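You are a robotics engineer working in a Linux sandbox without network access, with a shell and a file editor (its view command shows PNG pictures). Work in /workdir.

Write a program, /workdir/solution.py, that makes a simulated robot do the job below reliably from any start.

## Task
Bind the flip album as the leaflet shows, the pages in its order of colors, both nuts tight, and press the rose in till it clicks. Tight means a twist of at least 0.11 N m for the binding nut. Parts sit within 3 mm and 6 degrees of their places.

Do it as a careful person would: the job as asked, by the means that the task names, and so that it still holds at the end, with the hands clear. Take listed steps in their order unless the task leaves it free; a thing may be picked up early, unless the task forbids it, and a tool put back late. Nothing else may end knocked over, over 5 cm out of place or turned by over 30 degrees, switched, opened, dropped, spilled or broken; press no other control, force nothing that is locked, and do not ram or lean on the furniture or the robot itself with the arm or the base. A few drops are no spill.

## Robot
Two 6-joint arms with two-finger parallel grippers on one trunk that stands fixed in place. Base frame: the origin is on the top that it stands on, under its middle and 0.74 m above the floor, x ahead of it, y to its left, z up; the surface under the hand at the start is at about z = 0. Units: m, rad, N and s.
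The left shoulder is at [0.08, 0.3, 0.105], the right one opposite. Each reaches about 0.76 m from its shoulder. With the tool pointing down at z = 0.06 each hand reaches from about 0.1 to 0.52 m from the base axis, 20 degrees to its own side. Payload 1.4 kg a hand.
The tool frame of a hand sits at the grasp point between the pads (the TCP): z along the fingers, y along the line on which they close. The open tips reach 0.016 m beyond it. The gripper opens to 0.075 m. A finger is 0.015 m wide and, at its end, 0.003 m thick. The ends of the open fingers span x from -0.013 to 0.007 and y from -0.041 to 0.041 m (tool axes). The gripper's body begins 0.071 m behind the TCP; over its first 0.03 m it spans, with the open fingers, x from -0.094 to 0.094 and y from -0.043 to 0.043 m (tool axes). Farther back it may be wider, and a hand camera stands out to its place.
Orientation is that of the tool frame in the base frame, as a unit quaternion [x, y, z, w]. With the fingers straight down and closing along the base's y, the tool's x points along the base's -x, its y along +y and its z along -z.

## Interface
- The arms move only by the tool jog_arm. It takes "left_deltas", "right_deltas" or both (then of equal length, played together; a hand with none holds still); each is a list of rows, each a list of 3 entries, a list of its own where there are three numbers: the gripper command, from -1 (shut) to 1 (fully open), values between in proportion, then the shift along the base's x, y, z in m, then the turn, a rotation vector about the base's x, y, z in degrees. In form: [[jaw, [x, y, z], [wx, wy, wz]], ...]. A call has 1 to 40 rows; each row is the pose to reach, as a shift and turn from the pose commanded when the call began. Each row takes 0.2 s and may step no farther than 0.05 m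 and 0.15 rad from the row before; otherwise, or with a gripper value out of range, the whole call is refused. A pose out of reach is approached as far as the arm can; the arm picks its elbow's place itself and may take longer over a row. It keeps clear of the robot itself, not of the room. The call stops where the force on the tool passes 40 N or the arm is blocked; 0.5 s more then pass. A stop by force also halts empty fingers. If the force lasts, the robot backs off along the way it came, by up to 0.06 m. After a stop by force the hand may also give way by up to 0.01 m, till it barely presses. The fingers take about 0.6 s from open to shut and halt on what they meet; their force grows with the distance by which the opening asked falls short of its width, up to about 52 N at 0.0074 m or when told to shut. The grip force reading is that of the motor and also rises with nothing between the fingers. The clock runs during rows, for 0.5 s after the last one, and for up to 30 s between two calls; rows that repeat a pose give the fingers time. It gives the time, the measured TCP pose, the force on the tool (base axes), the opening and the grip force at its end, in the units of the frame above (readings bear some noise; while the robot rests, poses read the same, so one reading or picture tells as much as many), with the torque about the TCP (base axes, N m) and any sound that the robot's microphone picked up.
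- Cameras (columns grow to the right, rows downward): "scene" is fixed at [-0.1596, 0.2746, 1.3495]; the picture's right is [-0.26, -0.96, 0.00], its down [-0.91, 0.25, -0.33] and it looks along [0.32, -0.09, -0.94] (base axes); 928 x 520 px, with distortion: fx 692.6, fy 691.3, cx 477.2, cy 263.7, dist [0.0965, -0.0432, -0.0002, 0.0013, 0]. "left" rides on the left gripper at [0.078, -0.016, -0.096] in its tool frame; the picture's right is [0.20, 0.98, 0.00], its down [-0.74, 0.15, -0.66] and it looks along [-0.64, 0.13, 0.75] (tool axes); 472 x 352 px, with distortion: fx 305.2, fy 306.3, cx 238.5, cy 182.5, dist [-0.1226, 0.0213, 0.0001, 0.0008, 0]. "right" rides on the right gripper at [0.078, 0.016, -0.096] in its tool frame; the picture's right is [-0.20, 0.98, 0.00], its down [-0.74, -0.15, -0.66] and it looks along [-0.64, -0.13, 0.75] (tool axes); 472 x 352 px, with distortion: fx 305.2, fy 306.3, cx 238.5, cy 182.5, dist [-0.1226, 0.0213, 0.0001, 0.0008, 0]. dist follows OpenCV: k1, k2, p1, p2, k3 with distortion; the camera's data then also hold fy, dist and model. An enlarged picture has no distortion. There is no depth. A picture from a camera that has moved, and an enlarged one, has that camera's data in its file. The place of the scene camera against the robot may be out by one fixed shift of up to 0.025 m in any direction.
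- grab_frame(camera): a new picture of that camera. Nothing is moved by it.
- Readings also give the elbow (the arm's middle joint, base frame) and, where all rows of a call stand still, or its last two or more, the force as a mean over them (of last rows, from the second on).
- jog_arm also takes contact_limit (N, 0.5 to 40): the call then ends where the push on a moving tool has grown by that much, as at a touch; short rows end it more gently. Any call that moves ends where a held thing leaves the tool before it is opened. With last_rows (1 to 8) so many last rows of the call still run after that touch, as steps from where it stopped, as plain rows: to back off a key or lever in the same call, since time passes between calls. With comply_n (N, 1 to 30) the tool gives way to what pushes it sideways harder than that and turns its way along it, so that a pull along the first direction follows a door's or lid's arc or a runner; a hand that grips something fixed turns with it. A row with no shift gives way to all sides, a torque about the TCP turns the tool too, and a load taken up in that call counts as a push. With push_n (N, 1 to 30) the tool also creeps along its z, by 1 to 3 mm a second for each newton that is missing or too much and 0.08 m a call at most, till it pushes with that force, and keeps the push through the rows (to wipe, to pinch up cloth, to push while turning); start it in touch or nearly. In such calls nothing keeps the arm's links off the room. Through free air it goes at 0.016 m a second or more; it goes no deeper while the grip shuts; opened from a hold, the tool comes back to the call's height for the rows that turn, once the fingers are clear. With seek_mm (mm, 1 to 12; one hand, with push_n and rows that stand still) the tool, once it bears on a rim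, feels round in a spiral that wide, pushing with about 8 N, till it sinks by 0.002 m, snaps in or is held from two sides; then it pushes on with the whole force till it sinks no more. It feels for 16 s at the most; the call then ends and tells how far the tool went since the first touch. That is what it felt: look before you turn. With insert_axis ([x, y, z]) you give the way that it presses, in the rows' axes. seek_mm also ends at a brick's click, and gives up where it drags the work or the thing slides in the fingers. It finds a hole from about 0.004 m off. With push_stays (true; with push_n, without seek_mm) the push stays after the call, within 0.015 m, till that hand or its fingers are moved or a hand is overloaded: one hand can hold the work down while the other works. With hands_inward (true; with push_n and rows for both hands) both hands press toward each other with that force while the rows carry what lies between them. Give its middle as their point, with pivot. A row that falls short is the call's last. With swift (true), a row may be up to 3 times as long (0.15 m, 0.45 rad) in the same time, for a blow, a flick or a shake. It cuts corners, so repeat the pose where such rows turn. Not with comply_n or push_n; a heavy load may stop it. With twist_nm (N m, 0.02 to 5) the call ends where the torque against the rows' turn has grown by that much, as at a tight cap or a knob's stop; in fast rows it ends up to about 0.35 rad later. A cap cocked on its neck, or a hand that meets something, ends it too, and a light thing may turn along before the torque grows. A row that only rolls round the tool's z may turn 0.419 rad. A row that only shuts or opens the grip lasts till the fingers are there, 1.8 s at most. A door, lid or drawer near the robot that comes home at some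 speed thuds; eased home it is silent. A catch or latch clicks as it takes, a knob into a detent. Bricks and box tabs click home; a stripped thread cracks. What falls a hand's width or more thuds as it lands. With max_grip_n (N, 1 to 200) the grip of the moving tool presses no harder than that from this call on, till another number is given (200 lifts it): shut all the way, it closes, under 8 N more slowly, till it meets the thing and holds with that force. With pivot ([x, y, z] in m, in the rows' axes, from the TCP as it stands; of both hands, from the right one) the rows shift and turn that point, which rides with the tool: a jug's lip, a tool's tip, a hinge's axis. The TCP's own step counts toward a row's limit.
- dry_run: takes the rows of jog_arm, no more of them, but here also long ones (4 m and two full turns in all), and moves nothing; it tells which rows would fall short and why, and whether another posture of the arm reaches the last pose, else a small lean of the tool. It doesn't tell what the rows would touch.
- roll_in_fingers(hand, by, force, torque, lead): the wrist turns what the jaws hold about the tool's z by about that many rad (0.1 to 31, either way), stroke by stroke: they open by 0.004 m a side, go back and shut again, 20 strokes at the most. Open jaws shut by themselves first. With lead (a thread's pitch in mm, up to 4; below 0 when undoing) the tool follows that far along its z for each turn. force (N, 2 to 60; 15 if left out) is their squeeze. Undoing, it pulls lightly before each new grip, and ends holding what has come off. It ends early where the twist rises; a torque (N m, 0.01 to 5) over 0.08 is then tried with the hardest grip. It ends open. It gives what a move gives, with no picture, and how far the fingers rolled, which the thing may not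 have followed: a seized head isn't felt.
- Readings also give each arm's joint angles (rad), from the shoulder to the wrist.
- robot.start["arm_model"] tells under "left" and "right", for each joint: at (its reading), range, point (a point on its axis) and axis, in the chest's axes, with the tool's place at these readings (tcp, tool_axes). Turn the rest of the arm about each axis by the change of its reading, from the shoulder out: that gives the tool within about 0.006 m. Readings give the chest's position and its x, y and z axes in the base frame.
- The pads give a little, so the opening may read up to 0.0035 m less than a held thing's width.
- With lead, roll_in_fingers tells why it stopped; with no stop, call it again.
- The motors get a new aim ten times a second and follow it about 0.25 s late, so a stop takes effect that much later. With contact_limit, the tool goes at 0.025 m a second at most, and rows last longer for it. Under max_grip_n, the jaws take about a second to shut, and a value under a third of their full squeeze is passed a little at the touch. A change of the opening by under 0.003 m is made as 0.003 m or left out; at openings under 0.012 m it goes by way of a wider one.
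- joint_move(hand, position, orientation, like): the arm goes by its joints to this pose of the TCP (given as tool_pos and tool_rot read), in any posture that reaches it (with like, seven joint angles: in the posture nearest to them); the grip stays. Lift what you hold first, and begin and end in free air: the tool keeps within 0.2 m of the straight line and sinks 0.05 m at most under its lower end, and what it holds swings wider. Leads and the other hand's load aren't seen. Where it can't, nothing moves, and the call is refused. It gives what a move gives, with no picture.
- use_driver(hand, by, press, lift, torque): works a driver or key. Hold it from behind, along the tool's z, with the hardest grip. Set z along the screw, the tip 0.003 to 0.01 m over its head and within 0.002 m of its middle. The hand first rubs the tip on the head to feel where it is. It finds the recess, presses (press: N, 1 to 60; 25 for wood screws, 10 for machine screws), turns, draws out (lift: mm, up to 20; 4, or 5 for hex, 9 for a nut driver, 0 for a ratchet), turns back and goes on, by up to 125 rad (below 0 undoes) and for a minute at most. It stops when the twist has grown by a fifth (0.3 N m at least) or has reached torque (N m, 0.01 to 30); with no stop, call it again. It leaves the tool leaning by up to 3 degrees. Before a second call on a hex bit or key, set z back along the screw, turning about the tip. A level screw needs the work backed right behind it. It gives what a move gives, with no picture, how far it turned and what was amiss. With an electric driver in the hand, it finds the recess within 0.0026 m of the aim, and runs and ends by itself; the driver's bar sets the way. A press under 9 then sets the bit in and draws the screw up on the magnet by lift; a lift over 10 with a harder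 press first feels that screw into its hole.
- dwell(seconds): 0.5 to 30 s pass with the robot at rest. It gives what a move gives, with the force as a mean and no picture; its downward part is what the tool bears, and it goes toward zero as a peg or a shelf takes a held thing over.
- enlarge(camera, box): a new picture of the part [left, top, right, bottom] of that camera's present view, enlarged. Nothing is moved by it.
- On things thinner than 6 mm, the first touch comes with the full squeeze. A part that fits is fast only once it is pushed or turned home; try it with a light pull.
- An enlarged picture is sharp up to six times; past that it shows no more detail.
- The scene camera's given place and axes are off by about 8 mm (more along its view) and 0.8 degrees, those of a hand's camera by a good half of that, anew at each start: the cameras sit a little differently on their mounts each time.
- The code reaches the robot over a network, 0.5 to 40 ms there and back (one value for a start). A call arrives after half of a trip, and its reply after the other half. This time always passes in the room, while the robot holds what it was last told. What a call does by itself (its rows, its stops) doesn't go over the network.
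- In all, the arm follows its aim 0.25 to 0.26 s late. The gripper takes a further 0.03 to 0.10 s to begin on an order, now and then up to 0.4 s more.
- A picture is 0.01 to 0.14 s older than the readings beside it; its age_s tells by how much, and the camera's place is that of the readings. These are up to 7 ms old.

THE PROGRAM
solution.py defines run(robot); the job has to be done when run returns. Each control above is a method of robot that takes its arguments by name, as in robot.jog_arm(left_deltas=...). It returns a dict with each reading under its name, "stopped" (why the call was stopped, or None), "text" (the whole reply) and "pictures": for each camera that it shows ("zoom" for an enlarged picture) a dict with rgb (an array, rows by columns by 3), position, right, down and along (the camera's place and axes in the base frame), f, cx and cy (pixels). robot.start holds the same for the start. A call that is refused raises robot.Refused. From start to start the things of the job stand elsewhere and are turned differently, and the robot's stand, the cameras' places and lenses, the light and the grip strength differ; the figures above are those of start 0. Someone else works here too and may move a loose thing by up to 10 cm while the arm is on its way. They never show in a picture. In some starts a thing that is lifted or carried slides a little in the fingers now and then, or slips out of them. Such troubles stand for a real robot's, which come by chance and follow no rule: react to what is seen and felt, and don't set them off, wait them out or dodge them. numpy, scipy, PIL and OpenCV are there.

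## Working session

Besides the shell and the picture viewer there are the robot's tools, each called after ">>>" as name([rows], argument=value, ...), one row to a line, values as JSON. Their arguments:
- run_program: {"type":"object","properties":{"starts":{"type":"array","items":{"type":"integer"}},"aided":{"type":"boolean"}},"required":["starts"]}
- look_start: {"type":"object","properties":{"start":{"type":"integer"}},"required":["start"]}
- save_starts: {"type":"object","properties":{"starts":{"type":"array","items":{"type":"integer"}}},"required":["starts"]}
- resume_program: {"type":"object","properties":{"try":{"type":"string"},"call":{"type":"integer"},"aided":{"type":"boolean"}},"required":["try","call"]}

Start 0 reads:
time: 0.0
left_tool_pos: [0.3965, 0.2956, 0.1239]
left_tool_rot: [0.0, 1.0, -0.004, -0.003]
left_wrist_force: [0.4, -0.5, -0.5]
left_wrist_torque: [0.0, -0.02, 0.03]
left_opening: 0.075
left_grip_force: 0.0
left_joint angles: [0.009, 0.433, 0.0, 1.302, 1.414, 1.564, 0.009]
left_elbow: [0.1909, 0.2991, 0.345]
right_tool_pos: [0.3965, -0.2961, 0.1244]
right_tool_rot: [-0.009, 1.0, 0.004, -0.009]
right_wrist_force: [0.8, 0.2, -0.2]
right_wrist_torque: [0.03, 0.01, 0.03]
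right_opening: 0.075
right_grip_force: 0.0
right_joint angles: [0.009, 0.443, 0.0, 1.286, 1.429, 1.562, -0.009]
right_elbow: [0.193, -0.299, 0.343]
chest position: [-0.0, -0.0002, 0.1051]
chest axes: [[1.0, 0.0, 0.0], [0.0, 1.0, 0.0], [0.0, 0.0, 1.0]]
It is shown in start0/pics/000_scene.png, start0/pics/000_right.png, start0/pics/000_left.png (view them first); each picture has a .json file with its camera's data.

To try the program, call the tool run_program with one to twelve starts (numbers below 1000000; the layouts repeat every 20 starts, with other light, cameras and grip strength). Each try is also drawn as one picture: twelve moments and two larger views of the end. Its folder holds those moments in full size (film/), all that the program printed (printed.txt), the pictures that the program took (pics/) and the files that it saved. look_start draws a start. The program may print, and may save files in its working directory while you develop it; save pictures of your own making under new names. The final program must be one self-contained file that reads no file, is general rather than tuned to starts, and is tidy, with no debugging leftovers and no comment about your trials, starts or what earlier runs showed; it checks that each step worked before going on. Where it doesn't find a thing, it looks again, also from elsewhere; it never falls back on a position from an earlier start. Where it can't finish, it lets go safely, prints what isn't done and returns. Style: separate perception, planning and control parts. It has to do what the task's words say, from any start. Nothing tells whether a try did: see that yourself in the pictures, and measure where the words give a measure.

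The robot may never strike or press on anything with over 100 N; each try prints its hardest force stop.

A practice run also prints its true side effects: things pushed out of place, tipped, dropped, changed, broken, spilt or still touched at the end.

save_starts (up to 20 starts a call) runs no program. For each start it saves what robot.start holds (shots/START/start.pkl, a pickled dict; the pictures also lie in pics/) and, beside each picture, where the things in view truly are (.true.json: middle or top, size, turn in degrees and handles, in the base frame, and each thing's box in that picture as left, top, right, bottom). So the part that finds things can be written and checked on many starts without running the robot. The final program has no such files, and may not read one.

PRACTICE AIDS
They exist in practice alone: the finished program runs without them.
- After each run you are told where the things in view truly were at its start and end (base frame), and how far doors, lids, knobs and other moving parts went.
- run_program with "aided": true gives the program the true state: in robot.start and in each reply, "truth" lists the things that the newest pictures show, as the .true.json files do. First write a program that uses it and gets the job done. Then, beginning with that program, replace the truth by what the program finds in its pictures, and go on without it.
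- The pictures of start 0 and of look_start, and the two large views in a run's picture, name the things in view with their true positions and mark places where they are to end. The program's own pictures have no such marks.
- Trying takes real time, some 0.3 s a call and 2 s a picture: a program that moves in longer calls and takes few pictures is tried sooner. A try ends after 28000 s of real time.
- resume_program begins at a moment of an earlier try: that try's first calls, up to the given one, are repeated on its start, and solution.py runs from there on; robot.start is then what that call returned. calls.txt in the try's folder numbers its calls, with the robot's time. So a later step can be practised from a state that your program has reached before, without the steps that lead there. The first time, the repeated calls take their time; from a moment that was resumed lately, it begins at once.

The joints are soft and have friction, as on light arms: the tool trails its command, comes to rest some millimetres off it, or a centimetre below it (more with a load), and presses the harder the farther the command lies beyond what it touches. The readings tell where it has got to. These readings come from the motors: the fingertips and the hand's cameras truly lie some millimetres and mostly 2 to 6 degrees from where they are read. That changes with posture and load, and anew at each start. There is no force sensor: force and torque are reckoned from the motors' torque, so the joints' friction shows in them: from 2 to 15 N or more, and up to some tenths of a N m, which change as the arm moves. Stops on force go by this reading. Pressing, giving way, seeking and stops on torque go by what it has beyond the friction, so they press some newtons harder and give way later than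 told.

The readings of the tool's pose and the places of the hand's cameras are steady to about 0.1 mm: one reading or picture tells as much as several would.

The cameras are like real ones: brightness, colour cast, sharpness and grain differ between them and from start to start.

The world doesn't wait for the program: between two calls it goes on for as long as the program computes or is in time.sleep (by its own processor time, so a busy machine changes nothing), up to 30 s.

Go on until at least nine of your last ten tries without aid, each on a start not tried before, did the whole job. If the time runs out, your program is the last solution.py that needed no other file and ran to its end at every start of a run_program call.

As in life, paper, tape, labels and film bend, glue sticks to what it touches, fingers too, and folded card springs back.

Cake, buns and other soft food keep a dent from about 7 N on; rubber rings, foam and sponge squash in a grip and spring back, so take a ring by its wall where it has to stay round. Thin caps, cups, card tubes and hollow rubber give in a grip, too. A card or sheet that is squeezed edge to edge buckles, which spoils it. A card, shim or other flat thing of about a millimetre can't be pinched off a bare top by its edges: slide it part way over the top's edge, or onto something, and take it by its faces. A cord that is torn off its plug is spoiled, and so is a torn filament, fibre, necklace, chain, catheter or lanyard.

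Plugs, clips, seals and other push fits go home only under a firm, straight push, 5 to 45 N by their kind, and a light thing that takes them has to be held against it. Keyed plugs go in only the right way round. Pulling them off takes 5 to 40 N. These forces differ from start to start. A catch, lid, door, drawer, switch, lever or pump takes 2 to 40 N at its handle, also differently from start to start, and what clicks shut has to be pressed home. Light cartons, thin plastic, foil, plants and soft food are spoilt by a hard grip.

```bash
cd /workdir; ls -laR . | head -50; cat start0/pics/*.json; nproc; free -g; python3 -c "import cv2, numpy, scipy; print(cv2.__version__, numpy.__version__, scipy.__version__)"
```

```text
.:
total 16
drwxr-xr-x  4 agent agent 4096 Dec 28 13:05 .
drwxr-xr-x 22 root  root  4096 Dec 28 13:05 ..
drwxr-xr-x  2 agent agent 4096 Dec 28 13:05 pics
drwxr-xr-x  3 agent agent 4096 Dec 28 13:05 start0

./pics:
total 8
drwxr-xr-x 2 agent agent 4096 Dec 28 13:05 .
drwxr-xr-x 4 agent agent 4096 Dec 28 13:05 ..

./start0:
total 12
drwxr-xr-x 3 agent agent 4096 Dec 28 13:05 .
drwxr-xr-x 4 agent agent 4096 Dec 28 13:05 ..
drwxr-xr-x 2 agent agent 4096 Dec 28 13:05 pics

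./start0/pics:
total 1136
drwxr-xr-x 2 agent agent   4096 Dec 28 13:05 .
drwxr-xr-x 3 agent agent   4096 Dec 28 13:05 ..
-rw-r--r-- 1 agent agent    272 Jan  1  1970 000_left.json
-rw-r--r-- 1 agent agent 280116 Jan  1  1970 000_left.png
-rw-r--r-- 1 agent agent    276 Jan  1  1970 000_right.json
-rw-r--r-- 1 agent agent 190203 Jan  1  1970 000_right.png
-rw-r--r-- 1 agent agent    278 Jan  1  1970 000_scene.json
-rw-r--r-- 1 agent agent 666501 Jan  1  1970 000_scene.png
{"position": [0.3195, 0.2792, 0.2205], "right": [-0.2037, 0.979, -0.0045], "down": [0.7434, 0.1577, 0.65], "along": [0.6371, 0.129, -0.7599], "f": 305.2, "cx": 238.5, "cy": 182.5, "fy": 306.3, "dist": [-0.1226, 0.0213, 0.0001, 0.0008, 0], "model": "radial", "age_s": 0.03}{"position": [0.3201, -0.2832, 0.222], "right": [0.1854, 0.9827, 0.005], "down": [0.7534, -0.1454, 0.6413], "along": [0.6309, -0.1151, -0.7673], "f": 305.2, "cx": 238.5, "cy": 182.5, "fy": 306.3, "dist": [-0.1226, 0.0213, 0.0001, 0.0008, 0], "model": "radial", "age_s": 0.018}{"position": [-0.1596, 0.2746, 1.3495], "right": [-0.2621, -0.965, 0.0], "down": [-0.9107, 0.2474, -0.3308], "along": [0.3193, -0.0867, -0.9437], "f": 692.6, "cx": 477.2, "cy": 263.7, "fy": 691.3, "dist": [0.0965, -0.0432, -0.0002, 0.0013, 0], "model": "radial", "age_s": 0.045}2
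               total        used        free      shared  buff/cache   available
Mem:               3           0           3           0           0           3
Swap:              0           0           0
4.12.0 2.3.5 1.16.1
```

View /workdir/start0/pics/000_scene.png

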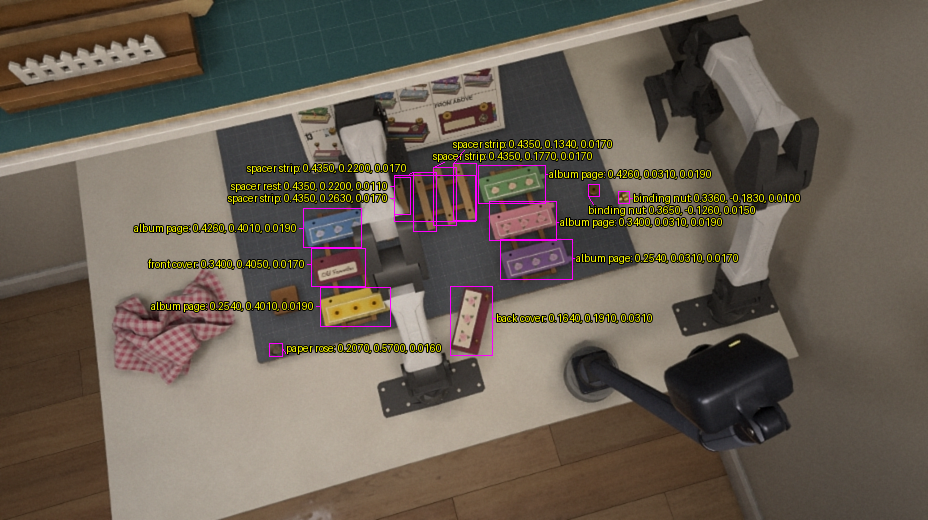

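View /workdir/start0/pics/000_right.png

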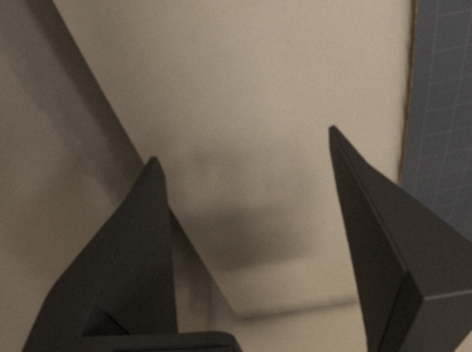

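View /workdir/start0/pics/000_left.png

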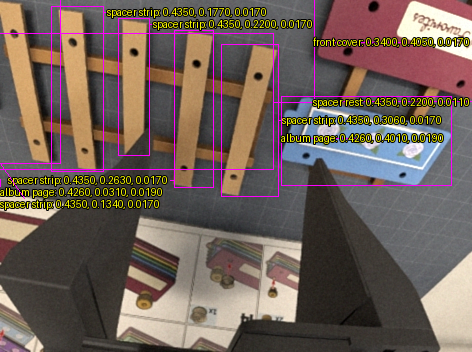

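>>> save_starts(starts=[0,1,2,3,4,5,6,7,8,9,10,11,12,13,14,15,16,17,18,19])

```text
shots/0: start.pkl, pics/000_scene.true.json, pics/000_right.true.json, pics/000_left.true.json
shots/1: start.pkl, pics/000_scene.true.json, pics/000_right.true.json, pics/000_left.true.json
shots/2: start.pkl, pics/000_scene.true.json, pics/000_right.true.json, pics/000_left.true.json
shots/3: start.pkl, pics/000_scene.true.json, pics/000_right.true.json, pics/000_left.true.json
shots/4: start.pkl, pics/000_scene.true.json, pics/000_right.true.json, pics/000_left.true.json
shots/5: start.pkl, pics/000_scene.true.json, pics/000_right.true.json, pics/000_left.true.json
shots/6: start.pkl, pics/000_scene.true.json, pics/000_right.true.json, pics/000_left.true.json
shots/7: start.pkl, pics/000_scene.true.json, pics/000_right.true.json, pics/000_left.true.json
shots/8: start.pkl, pics/000_scene.true.json, pics/000_right.true.json, pics/000_left.true.json
shots/9: start.pkl, pics/000_scene.true.json, pics/000_right.true.json, pics/000_left.true.json
shots/10: start.pkl, pics/000_scene.true.json, pics/000_right.true.json, pics/000_left.true.json
shots/11: start.pkl, pics/000_scene.true.json, pics/000_right.true.json, pics/000_left.true.json
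shots/12: start.pkl, pics/000_scene.true.json, pics/000_right.true.json, pics/000_left.true.json
shots/13: start.pkl, pics/000_scene.true.json, pics/000_right.true.json, pics/000_left.true.json
shots/14: start.pkl, pics/000_scene.true.json, pics/000_right.true.json, pics/000_left.true.json
shots/15: start.pkl, pics/000_scene.true.json, pics/000_right.true.json, pics/000_left.true.json
shots/16: start.pkl, pics/000_scene.true.json, pics/000_right.true.json, pics/000_left.true.json
shots/17: start.pkl, pics/000_scene.true.json, pics/000_right.true.json, pics/000_left.true.json
shots/18: start.pkl, pics/000_scene.true.json, pics/000_right.true.json, pics/000_left.true.json
shots/19: start.pkl, pics/000_scene.true.json, pics/000_right.true.json, pics/000_left.true.json
```

>>> look_start(start=1)

```text
time: 0.0
left_tool_pos: [0.3964, 0.2958, 0.1289]
left_tool_rot: [-0.001, 1.0, -0.002, -0.004]
left_wrist_force: [-0.5, 1.4, 0.6]
left_wrist_torque: [0.01, 0.0, 0.01]
left_opening: 0.0749
left_grip_force: 0.0
left_joint angles: [0.009, 0.436, 0.0, 1.278, 1.436, 1.567, 0.01]
left_elbow: [0.192, 0.2989, 0.3441]
right_tool_pos: [0.3948, -0.2959, 0.1292]
right_tool_rot: [-0.009, 1.0, 0.004, -0.01]
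right_wrist_force: [0.3, 1.0, 0.3]
right_wrist_torque: [0.01, -0.02, 0.01]
right_opening: 0.0749
right_grip_force: 0.0
right_joint angles: [0.009, 0.44, 0.0, 1.272, 1.449, 1.562, -0.009]
right_elbow: [0.192, -0.299, 0.3441]
chest position: [0.0001, 0.0001, 0.1051]
chest axes: [[1.0, 0.0, 0.0], [0.0, 1.0, 0.0], [0.0, 0.0, 1.0]]
pictures: runs/002_start1/pics/000_scene.png, runs/002_start1/pics/000_right.png, runs/002_start1/pics/000_left.png
```

```bash
cd /workdir; ls -R shots/0 runs; python3 -m json.tool shots/0/pics/000_scene.true.json | tr -d ' \n' | sed 's/},{/},\n{/g'; echo; python3 - <<'E'
import pickle
d=pickle.load(open('shots/0/start.pkl','rb'))
for k,v in d.items():
    if k=='pictures':
        for c,p in v.items(): print(c,{a:(b if a!='rgb' else b.shape) for a,b in p.items()})
    else: print(k,':',v)
E
```

```text
runs:
002_start1

runs/002_start1:
pics

runs/002_start1/pics:
000_left.json
000_left.png
000_right.json
000_right.png
000_scene.json
000_scene.png

shots/0:
pics
start.pkl

shots/0/pics:
000_left.json
000_left.png
000_left.true.json
000_right.json
000_right.png
000_right.true.json
000_scene.json
000_scene.png
000_scene.true.json
{"time_s":0.0,"things":[{"name":"backcover","centre":[0.164,0.191,0.031],"size":[0.13,0.056,0.053],"yaw":152.0,"tilt":4,"foot_top_z":[0.0,0.062],"box":[450,286,492,355]},
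{"name":"spacerstrip","centre":[0.435,0.306,0.017],"size":[0.13,0.016,0.004],"yaw":0.0,"tilt":0,"foot_top_z":[0.015,0.019]},
{"name":"albumpage","centre":[0.34,0.031,0.019],"size":[0.138,0.056,0.007],"yaw":-90.0,"tilt":0,"foot_top_z":[0.015,0.022],"box":[489,201,556,240]},
{"name":"spacerstrip","centre":[0.435,0.263,0.017],"size":[0.13,0.016,0.004],"yaw":0.0,"tilt":0,"foot_top_z":[0.015,0.019],"box":[394,177,410,214]},
{"name":"albumpage","centre":[0.254,0.401,0.019],"size":[0.138,0.056,0.007],"yaw":-90.0,"tilt":0,"foot_top_z":[0.015,0.022],"box":[320,287,390,326]},
{"name":"spacerstrip","centre":[0.435,0.22,0.017],"size":[0.13,0.016,0.004],"yaw":0.0,"tilt":0,"foot_top_z":[0.015,0.019],"box":[413,172,436,231]},
{"name":"albumpage","centre":[0.426,0.031,0.019],"size":[0.138,0.056,0.007],"yaw":-90.0,"tilt":0,"foot_top_z":[0.015,0.022],"box":[478,165,545,203]},
{"name":"spacerstrip","centre":[0.435,0.177,0.017],"size":[0.13,0.016,0.004],"yaw":0.0,"tilt":0,"foot_top_z":[0.015,0.019],"box":[433,167,456,225]},
{"name":"albumpage","centre":[0.426,0.401,0.019],"size":[0.138,0.056,0.007],"yaw":-90.0,"tilt":0,"foot_top_z":[0.015,0.022],"box":[303,208,361,247]},
{"name":"spacerstrip","centre":[0.435,0.134,0.017],"size":[0.13,0.016,0.004],"yaw":0.0,"tilt":0,"foot_top_z":[0.015,0.019],"box":[453,163,476,220]},
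{"name":"albumpage","centre":[0.254,0.031,0.017],"size":[0.138,0.056,0.003],"yaw":-90.0,"tilt":0,"foot_top_z":[0.015,0.018],"box":[500,239,572,279]},
{"name":"frontcover","centre":[0.34,0.405,0.017],"size":[0.13,0.056,0.004],"yaw":-90.0,"tilt":0,"foot_top_z":[0.015,0.019],"box":[311,248,365,286]},
{"name":"bindingnut","centre":[0.365,-0.126,0.015],"size":[0.022,0.022,0.018],"yaw":-45.0,"tilt":0,"foot_top_z":[0.006,0.024],"box":[588,184,599,196]},
{"name":"bindingnut","centre":[0.336,-0.183,0.01],"size":[0.022,0.022,0.018],"yaw":19.0,"tilt":72,"foot_top_z":[-0.007,0.028],"box":[618,191,629,203]},
{"name":"paperrose","centre":[0.207,0.57,0.016],"size":[0.022,0.022,0.019],"yaw":97.0,"tilt":0,"foot_top_z":[0.006,0.025],"box":[269,343,282,356]},
{"name":"spacerrest","centre":[0.435,0.22,0.011],"size":[0.2,0.07,0.009],"yaw":-90.0,"tilt":0,"foot_top_z":[0.006,0.015],"box":[394,175,475,221]}]}
stopped : None
text : time: 0.0
left_tool_pos: [0.3965, 0.2956, 0.1239]
left_tool_rot: [0.0, 1.0, -0.004, -0.003]
left_wrist_force: [0.4, -0.5, -0.5]
left_wrist_torque: [0.0, -0.02, 0.03]
left_opening: 0.075
left_grip_force: 0.0
left_joint angles: [0.009, 0.433, 0.0, 1.302, 1.414, 1.564, 0.009]
left_elbow: [0.1909, 0.2991, 0.345]
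right_tool_pos: [0.3965, -0.2961, 0.1244]
right_tool_rot: [-0.009, 1.0, 0.004, -0.009]
right_wrist_force: [0.8, 0.2, -0.2]
right_wrist_torque: [0.03, 0.01, 0.03]
right_opening: 0.075
right_grip_force: 0.0
right_joint angles: [0.009, 0.443, 0.0, 1.286, 1.429, 1.562, -0.009]
right_elbow: [0.193, -0.299, 0.343]
chest position: [-0.0, -0.0002, 0.1051]
chest axes: [[1.0, 0.0, 0.0], [0.0, 1.0, 0.0], [0.0, 0.0, 1.0]]
time : 0.0
left_tool_pos : [0.3965, 0.2956, 0.1239]
left_tool_rot : [0.0, 1.0, -0.004, -0.003]
left_wrist_force : [0.4, -0.5, -0.5]
left_wrist_torque : [0.0, -0.02, 0.03]
left_opening : 0.075
left_grip_force : 0.0
left_joint angles : [0.009, 0.433, 0.0, 1.302, 1.414, 1.564, 0.009]
left_elbow : [0.1909, 0.2991, 0.345]
right_tool_pos : [0.3965, -0.2961, 0.1244]
right_tool_rot : [-0.009, 1.0, 0.004, -0.009]
right_wrist_force : [0.8, 0.2, -0.2]
right_wrist_torque : [0.03, 0.01, 0.03]
right_opening : 0.075
right_grip_force : 0.0
right_joint angles : [0.009, 0.443, 0.0, 1.286, 1.429, 1.562, -0.009]
right_elbow : [0.193, -0.299, 0.343]
chest position : [-0.0, -0.0002, 0.1051]
chest axes : [[1.0, 0.0, 0.0], [0.0, 1.0, 0.0], [0.0, 0.0, 1.0]]
scene {'position': array([-0.1596,  0.2746,  1.3495]), 'right': array([-0.2621, -0.965 ,  0.    ]), 'down': array([-0.9107,  0.2474, -0.3308]), 'along': array([ 0.3193, -0.0867, -0.9437]), 'f': 692.6, 'cx': 477.2, 'cy': 263.7, 'fy': 691.3, 'dist': array([ 0.0965, -0.0432, -0.0002,  0.0013,  0.    ]), 'model': 'radial', 'age_s': 0.045, 'rgb': (520, 928, 3)}
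right {'position': array([ 0.3201, -0.2832,  0.222 ]), 'right': array([0.1854, 0.9827, 0.005 ]), 'down': array([ 0.7534, -0.1454,  0.6413]), 'along': array([ 0.6309, -0.1151, -0.7673]), 'f': 305.2, 'cx': 238.5, 'cy': 182.5, 'fy': 306.3, 'dist': array([-1.226e-01,  2.130e-02,  1.000e-04,  8.000e-04,  0.000e+00]), 'model': 'radial', 'age_s': 0.018, 'rgb': (352, 472, 3)}
left {'position': array([0.3195, 0.2792, 0.2205]), 'right': array([-0.2037,  0.979 , -0.0045]), 'down': array([0.7434, 0.1577, 0.65  ]), 'along': array([ 0.6371,  0.129 , -0.7599]), 'f': 305.2, 'cx': 238.5, 'cy': 182.5, 'fy': 306.3, 'dist': array([-1.226e-01,  2.130e-02,  1.000e-04,  8.000e-04,  0.000e+00]), 'model': 'radial', 'age_s': 0.03, 'rgb': (352, 472, 3)}
arm_model : {'left': {'at': [0.00873, 0.43267, 0.0, 1.30184, 1.41372, 1.56451, 0.00838], 'range': [[-2.58309, 3.01942], [-1.53589, 2.05949], [0.0, 0.0], [0.03491, 3.05433], [-1.53589, 1.53589], [0.03491, 3.10669], [-2.05949, 2.05949]], 'point': [[0.06, 0.3, -0.0409], [0.08, 0.2998, 0.0], [0.08, 0.2998, 0.0], [0.1907, 0.2988, 0.2397], [0.4422, 0.2966, 0.259], [0.4812, 0.2963, 0.1847], [0.4414, 0.2964, 0.1497]], 'axis': [[0.0, 0.0, -1.0], [0.0088, 1.0, 0.0], [0.0, 0.0, 0.0], [0.0088, 1.0, 0.0], [0.0088, 1.0, 0.0], [0.9999, -0.0088, -0.0067], [0.0067, 0.0062, 1.0]], 'slides': [False, False, False, False, False, False, False], 'tcp': [0.3966, 0.2956, 0.019], 'tool_axes': [[-1.0, 0.0005, 0.0067], [0.0005, 1.0, -0.0062], [-0.0067, -0.0062, -1.0]]}, 'right': {'at': [0.00855, 0.44401, 0.0, 1.28631, 1.42908, 1.5619, -0.00838], 'range': [[-2.58309, 3.01942], [-1.53589, 2.05949], [0.0, 0.0], [0.03491, 3.05433], [-1.53589, 1.53589], [0.03491, 3.10669], [-2.05949, 2.05949]], 'point': [[0.06, -0.3, -0.0409], [0.08, -0.2998, 0.0], [0.08, -0.2998, 0.0], [0.1934, -0.2988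, 0.2384], [0.4448, -0.2967, 0.2587], [0.483, -0.2964, 0.184], [0.4429, -0.2964, 0.1494]], 'axis': [[0.0, 0.0, 1.0], [-0.0086, 1.0, 0.0], [0.0, 0.0, 0.0], [-0.0086, 1.0, 0.0], [-0.0086, 1.0, 0.0], [-0.9998, -0.0086, 0.018], [-0.018, 0.0087, -0.9998]], 'slides': [False, False, False, False, False, False, False], 'tcp': [0.3965, -0.296, 0.0193], 'tool_axes': [[-0.9997, -0.017, 0.0179], [-0.0168, 0.9998, 0.009], [-0.018, 0.0087, -0.9998]]}}
```

View /workdir/runs/002_start1/pics/000_scene.png

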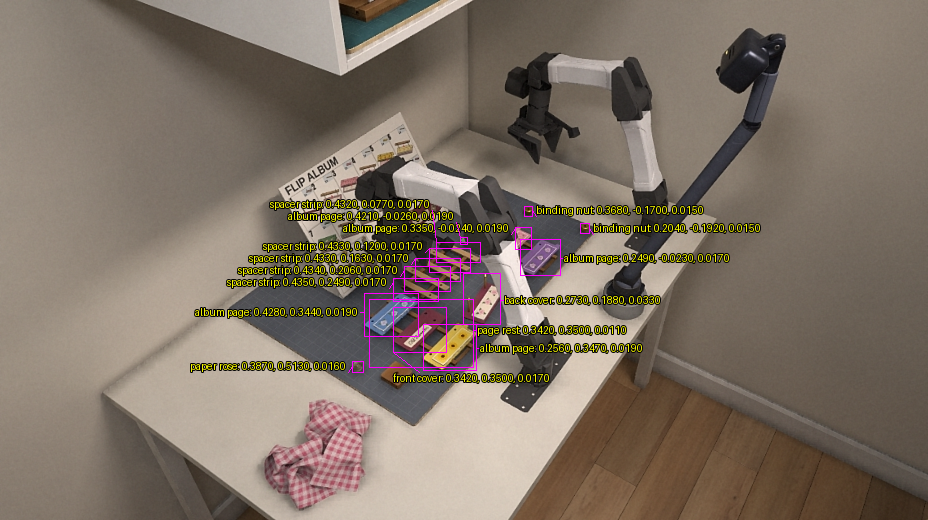

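```bash
cd /workdir; mkdir -p v; python3 - <<'E'
import cv2, numpy as np, json, pickle
for g in range(5):
    ims=[]
    for s in range(g*4,g*4+4):
        im=cv2.imread(f'shots/{s}/pics/000_scene.png')
        im=cv2.resize(im,(928,int(928*im.shape[0]/im.shape[1])))
        c=np.zeros((520,928,3),np.uint8); c[:min(520,im.shape[0])]=im[:520]
        cv2.putText(c,str(s),(10,30),0,1,(0,255,255),2)
        ims.append(c)
    cv2.imwrite(f'v/m{g}.png',np.vstack([np.hstack(ims[:2]),np.hstack(ims[2:])]))
for s in range(20):
    d=pickle.load(open(f'shots/{s}/start.pkl','rb'))
    p=d['pictures']['scene']
    print(s,p['position'],p['along'],p['f'],p['rgb'].shape,d['pictures']['left']['rgb'].shape,d['pictures']['left']['f'],d['left_tool_pos'],d['right_tool_pos'])
for s in range(20):
    t=json.load(open(f'shots/{s}/pics/000_scene.true.json'))
    print('---',s)
    for th in sorted(t['things'],key=lambda x:(x['name'],x['centre'][1])):
        print('  ',th['name'],th['centre'],th['size'],th['yaw'],th['tilt'],th['foot_top_z'],{k:v for k,v in th.items() if k not in('name','centre','size','yaw','tilt','foot_top_z','box')} or '') if s<4 else None
E
```

```text
0 [-0.1596  0.2746  1.3495] [ 0.3193 -0.0867 -0.9437] 692.6 (520, 928, 3) (352, 472, 3) 305.2 [0.3965, 0.2956, 0.1239] [0.3965, -0.2961, 0.1244]
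1 [-0.3681  1.1721  1.2196] [ 0.4227 -0.6131 -0.6674] 692.6 (520, 928, 3) (352, 472, 3) 305.2 [0.3964, 0.2958, 0.1289] [0.3948, -0.2959, 0.1292]
2 [-0.0081 -0.3558  0.8513] [ 0.2643  0.5047 -0.8219] 635.7 (520, 928, 3) (352, 472, 3) 305.2 [0.3976, 0.2951, 0.121] [0.3969, -0.296, 0.1244]
3 [ 0.0593 -0.1731  0.9573] [ 0.2364  0.3222 -0.9167] 579.1 (520, 928, 3) (352, 472, 3) 305.2 [0.3964, 0.2955, 0.1303] [0.3958, -0.296, 0.125]
4 [0.0746 0.353  0.9751] [ 0.2336 -0.2456 -0.9408] 582.4 (520, 928, 3) (352, 472, 3) 305.2 [0.3972, 0.2955, 0.1231] [0.3966, -0.2957, 0.1264]
5 [-0.1822  0.1582  1.3022] [ 0.3642 -0.0471 -0.9301] 692.6 (520, 928, 3) (352, 472, 3) 305.2 [0.3962, 0.2955, 0.1326] [0.3971, -0.2957, 0.1241]
6 [-0.1253  0.8314  0.3394] [ 0.456  -0.8537 -0.2516] 692.6 (520, 928, 3) (352, 472, 3) 305.2 [0.3945, 0.2955, 0.1208] [0.397, -0.2961, 0.1243]
7 [-0.2277  0.8815  0.9364] [ 0.4152 -0.61   -0.6749] 692.6 (520, 928, 3) (352, 472, 3) 305.2 [0.3973, 0.2955, 0.1222] [0.3984, -0.296, 0.1238]
8 [-0.3809  1.0522  0.5446] [ 0.5563 -0.7416 -0.3749] 692.6 (520, 928, 3) (352, 472, 3) 305.2 [0.3965, 0.2957, 0.1273] [0.3979, -0.2956, 0.1248]
9 [-0.2605  0.8584  0.4962] [ 0.625  -0.6317 -0.4587] 692.6 (520, 928, 3) (352, 472, 3) 305.2 [0.3975, 0.2956, 0.124] [0.3958, -0.2959, 0.1254]
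10 [-0.1345  0.3255  1.295 ] [ 0.3287 -0.1639 -0.9301] 692.6 (520, 928, 3) (352, 472, 3) 305.2 [0.3963, 0.2961, 0.1213] [0.3977, -0.2957, 0.1241]
11 [-0.3897  1.4804  0.6072] [ 0.4241 -0.8495 -0.3138] 692.6 (520, 928, 3) (352, 472, 3) 305.2 [0.3962, 0.2958, 0.1213] [0.3964, -0.2957, 0.1242]
12 [ 0.0236 -0.3424  0.8419] [ 0.2692  0.4842 -0.8325] 613.7 (520, 928, 3) (352, 472, 3) 305.2 [0.3972, 0.2955, 0.1129] [0.3982, -0.2955, 0.1263]
13 [-0.1123 -0.3054  0.8307] [ 0.4015  0.4634 -0.79  ] 656.3 (520, 928, 3) (352, 472, 3) 305.2 [0.3982, 0.2952, 0.1136] [0.3962, -0.2958, 0.1241]
14 [-0.1533  0.0948  1.0384] [ 0.3717 -0.0772 -0.9252] 572.9 (520, 928, 3) (352, 472, 3) 305.2 [0.3957, 0.2958, 0.1178] [0.3989, -0.2956, 0.124]
15 [ 0.0365 -0.1381  0.947 ] [ 0.2793  0.2017 -0.9388] 544.9 (520, 928, 3) (352, 472, 3) 305.2 [0.3966, 0.2951, 0.1227] [0.393, -0.2961, 0.1262]
16 [0.0468 0.8751 0.3878] [ 0.3116 -0.8845 -0.3472] 692.6 (520, 928, 3) (352, 472, 3) 305.2 [0.3954, 0.2955, 0.1209] [0.3972, -0.296, 0.124]
17 [-0.0091  0.2382  1.0146] [ 0.3178 -0.0876 -0.9441] 646.7 (520, 928, 3) (352, 472, 3) 305.2 [0.3966, 0.2959, 0.1251] [0.397, -0.2954, 0.1241]
18 [-0.0399 -0.0961  0.9541] [ 0.3603  0.1348 -0.9231] 607.8 (520, 928, 3) (352, 472, 3) 305.2 [0.3919, 0.2954, 0.122] [0.3966, -0.2956, 0.1246]
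19 [-0.1116  0.11    1.2902] [ 0.3381 -0.0401 -0.9402] 692.6 (520, 928, 3) (352, 472, 3) 305.2 [0.3955, 0.2955, 0.1209] [0.3964, -0.2952, 0.1244]
--- 0
   album page [0.34, 0.031, 0.019] [0.138, 0.056, 0.007] -90.0 0 [0.015, 0.022] 
   album page [0.426, 0.031, 0.019] [0.138, 0.056, 0.007] -90.0 0 [0.015, 0.022] 
   album page [0.254, 0.031, 0.017] [0.138, 0.056, 0.003] -90.0 0 [0.015, 0.018] 
   album page [0.254, 0.401, 0.019] [0.138, 0.056, 0.007] -90.0 0 [0.015, 0.022] 
   album page [0.426, 0.401, 0.019] [0.138, 0.056, 0.007] -90.0 0 [0.015, 0.022] 
   back cover [0.164, 0.191, 0.031] [0.13, 0.056, 0.053] 152.0 4 [0.0, 0.062] 
   binding nut [0.336, -0.183, 0.01] [0.022, 0.022, 0.018] 19.0 72 [-0.007, 0.028] 
   binding nut [0.365, -0.126, 0.015] [0.022, 0.022, 0.018] -45.0 0 [0.006, 0.024] 
   front cover [0.34, 0.405, 0.017] [0.13, 0.056, 0.004] -90.0 0 [0.015, 0.019] 
   paper rose [0.207, 0.57, 0.016] [0.022, 0.022, 0.019] 97.0 0 [0.006, 0.025] 
   spacer rest [0.435, 0.22, 0.011] [0.2, 0.07, 0.009] -90.0 0 [0.006, 0.015] 
   spacer strip [0.435, 0.134, 0.017] [0.13, 0.016, 0.004] 0.0 0 [0.015, 0.019] 
   spacer strip [0.435, 0.177, 0.017] [0.13, 0.016, 0.004] 0.0 0 [0.015, 0.019] 
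   spacer strip [0.435, 0.22, 0.017] [0.13, 0.016, 0.004] 0.0 0 [0.015, 0.019] 
   spacer strip [0.435, 0.263, 0.017] [0.13, 0.016, 0.004] 0.0 0 [0.015, 0.019] 
   spacer strip [0.435, 0.306, 0.017] [0.13, 0.016, 0.004] 0.0 0 [0.015, 0.019] 
--- 1
   album page [0.421, -0.026, 0.019] [0.138, 0.056, 0.007] -91.0 0 [0.015, 0.022] 
   album page [0.335, -0.024, 0.019] [0.138, 0.056, 0.007] -91.0 0 [0.015, 0.022] 
   album page [0.249, -0.023, 0.017] [0.138, 0.056, 0.003] -91.0 0 [0.015, 0.018] 
   album page [0.428, 0.344, 0.019] [0.138, 0.056, 0.007] -91.0 0 [0.015, 0.022] 
   album page [0.256, 0.347, 0.019] [0.138, 0.056, 0.007] -91.0 0 [0.015, 0.022] 
   back cover [0.273, 0.188, 0.033] [0.13, 0.056, 0.053] -81.0 0 [0.006, 0.059] 
   binding nut [0.204, -0.192, 0.015] [0.022, 0.022, 0.018] -62.0 0 [0.006, 0.024] 
   binding nut [0.368, -0.17, 0.015] [0.022, 0.022, 0.018] 46.0 0 [0.006, 0.024] 
   front cover [0.342, 0.35, 0.017] [0.13, 0.056, 0.004] -91.0 0 [0.015, 0.019] 
   page rest [0.342, 0.35, 0.011] [0.07, 0.25, 0.009] -91.0 0 [0.006, 0.015] 
   paper rose [0.387, 0.513, 0.016] [0.022, 0.022, 0.019] -135.0 0 [0.006, 0.025] 
   spacer strip [0.432, 0.077, 0.017] [0.13, 0.016, 0.004] -1.0 0 [0.015, 0.019] 
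   spacer strip [0.433, 0.12, 0.017] [0.13, 0.016, 0.004] -1.0 0 [0.015, 0.019] 
   spacer strip [0.433, 0.163, 0.017] [0.13, 0.016, 0.004] -1.0 0 [0.015, 0.019] 
   spacer strip [0.434, 0.206, 0.017] [0.13, 0.016, 0.004] -1.0 0 [0.015, 0.019] 
   spacer strip [0.435, 0.249, 0.017] [0.13, 0.016, 0.004] -1.0 0 [0.015, 0.019] 
--- 2
   album page [0.25, -0.018, 0.017] [0.138, 0.056, 0.003] -89.0 0 [0.015, 0.018] 
   album page [0.336, -0.016, 0.019] [0.138, 0.056, 0.007] -89.0 0 [0.015, 0.022] 
   album page [0.422, -0.015, 0.019] [0.138, 0.056, 0.007] -89.0 0 [0.015, 0.022] 
   album page [0.243, 0.352, 0.019] [0.138, 0.056, 0.007] -89.0 0 [0.015, 0.022] 
   album page [0.415, 0.355, 0.019] [0.138, 0.056, 0.007] -89.0 0 [0.015, 0.022] 
   back cover [0.233, 0.209, 0.033] [0.13, 0.056, 0.053] -174.0 0 [0.006, 0.059] 
   binding nut [0.213, -0.184, 0.015] [0.022, 0.022, 0.018] 172.0 0 [0.006, 0.024] 
   binding nut [0.157, -0.075, 0.009] [0.022, 0.022, 0.018] 24.0 0 [0.0, 0.018] 
   front cover [0.329, 0.358, 0.017] [0.13, 0.056, 0.004] -89.0 0 [0.015, 0.019] 
   page rest [0.329, 0.358, 0.011] [0.07, 0.25, 0.009] -89.0 0 [0.006, 0.015] 
   spacer rest [0.427, 0.174, 0.011] [0.2, 0.07, 0.009] -89.0 0 [0.006, 0.015] 
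   spacer strip [0.429, 0.088, 0.017] [0.13, 0.016, 0.004] 1.0 0 [0.015, 0.019] 
   spacer strip [0.428, 0.131, 0.017] [0.13, 0.016, 0.004] 1.0 0 [0.015, 0.019] 
   spacer strip [0.427, 0.174, 0.017] [0.13, 0.016, 0.004] 1.0 0 [0.015, 0.019] 
   spacer strip [0.426, 0.217, 0.017] [0.13, 0.016, 0.004] 1.0 0 [0.015, 0.019] 
   spacer strip [0.426, 0.26, 0.017] [0.13, 0.016, 0.004] 1.0 0 [0.015, 0.019] 
--- 3
   album page [0.335, -0.023, 0.019] [0.138, 0.056, 0.007] -90.0 0 [0.015, 0.022] 
   album page [0.421, -0.023, 0.019] [0.138, 0.056, 0.007] -90.0 0 [0.015, 0.022] 
   album page [0.249, -0.023, 0.017] [0.138, 0.056, 0.003] -90.0 0 [0.015, 0.018] 
   album page [0.251, 0.347, 0.019] [0.138, 0.056, 0.007] -90.0 0 [0.015, 0.022] 
   album page [0.423, 0.347, 0.019] [0.138, 0.056, 0.007] -90.0 0 [0.015, 0.022] 
   back cover [0.179, 0.131, 0.032] [0.13, 0.056, 0.053] 152.0 5 [0.0, 0.064] 
   binding nut [0.189, -0.178, 0.015] [0.022, 0.022, 0.018] 178.0 0 [0.006, 0.024] 
   binding nut [0.271, -0.162, 0.015] [0.022, 0.022, 0.018] -56.0 0 [0.006, 0.024] 
   front cover [0.337, 0.351, 0.017] [0.13, 0.056, 0.004] -90.0 0 [0.015, 0.019] 
   page rest [0.337, 0.351, 0.011] [0.07, 0.25, 0.009] -90.0 0 [0.006, 0.015] 
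   paper rose [0.332, 0.437, 0.016] [0.022, 0.022, 0.019] 60.0 0 [0.006, 0.025] 
   spacer strip [0.431, 0.08, 0.017] [0.13, 0.016, 0.004] 0.0 0 [0.015, 0.019] 
   spacer strip [0.431, 0.123, 0.017] [0.13, 0.016, 0.004] 0.0 0 [0.015, 0.019] 
   spacer strip [0.431, 0.166, 0.017] [0.13, 0.016, 0.004] 0.0 0 [0.015, 0.019] 
   spacer strip [0.431, 0.209, 0.017] [0.13, 0.016, 0.004] 0.0 0 [0.015, 0.019] 
   spacer strip [0.431, 0.252, 0.017] [0.13, 0.016, 0.004] 0.0 0 [0.015, 0.019] 
--- 4
--- 5
--- 6
--- 7
--- 8
--- 9
--- 10
--- 11
--- 12
--- 13
--- 14
--- 15
--- 16
--- 17
--- 18
--- 19
```

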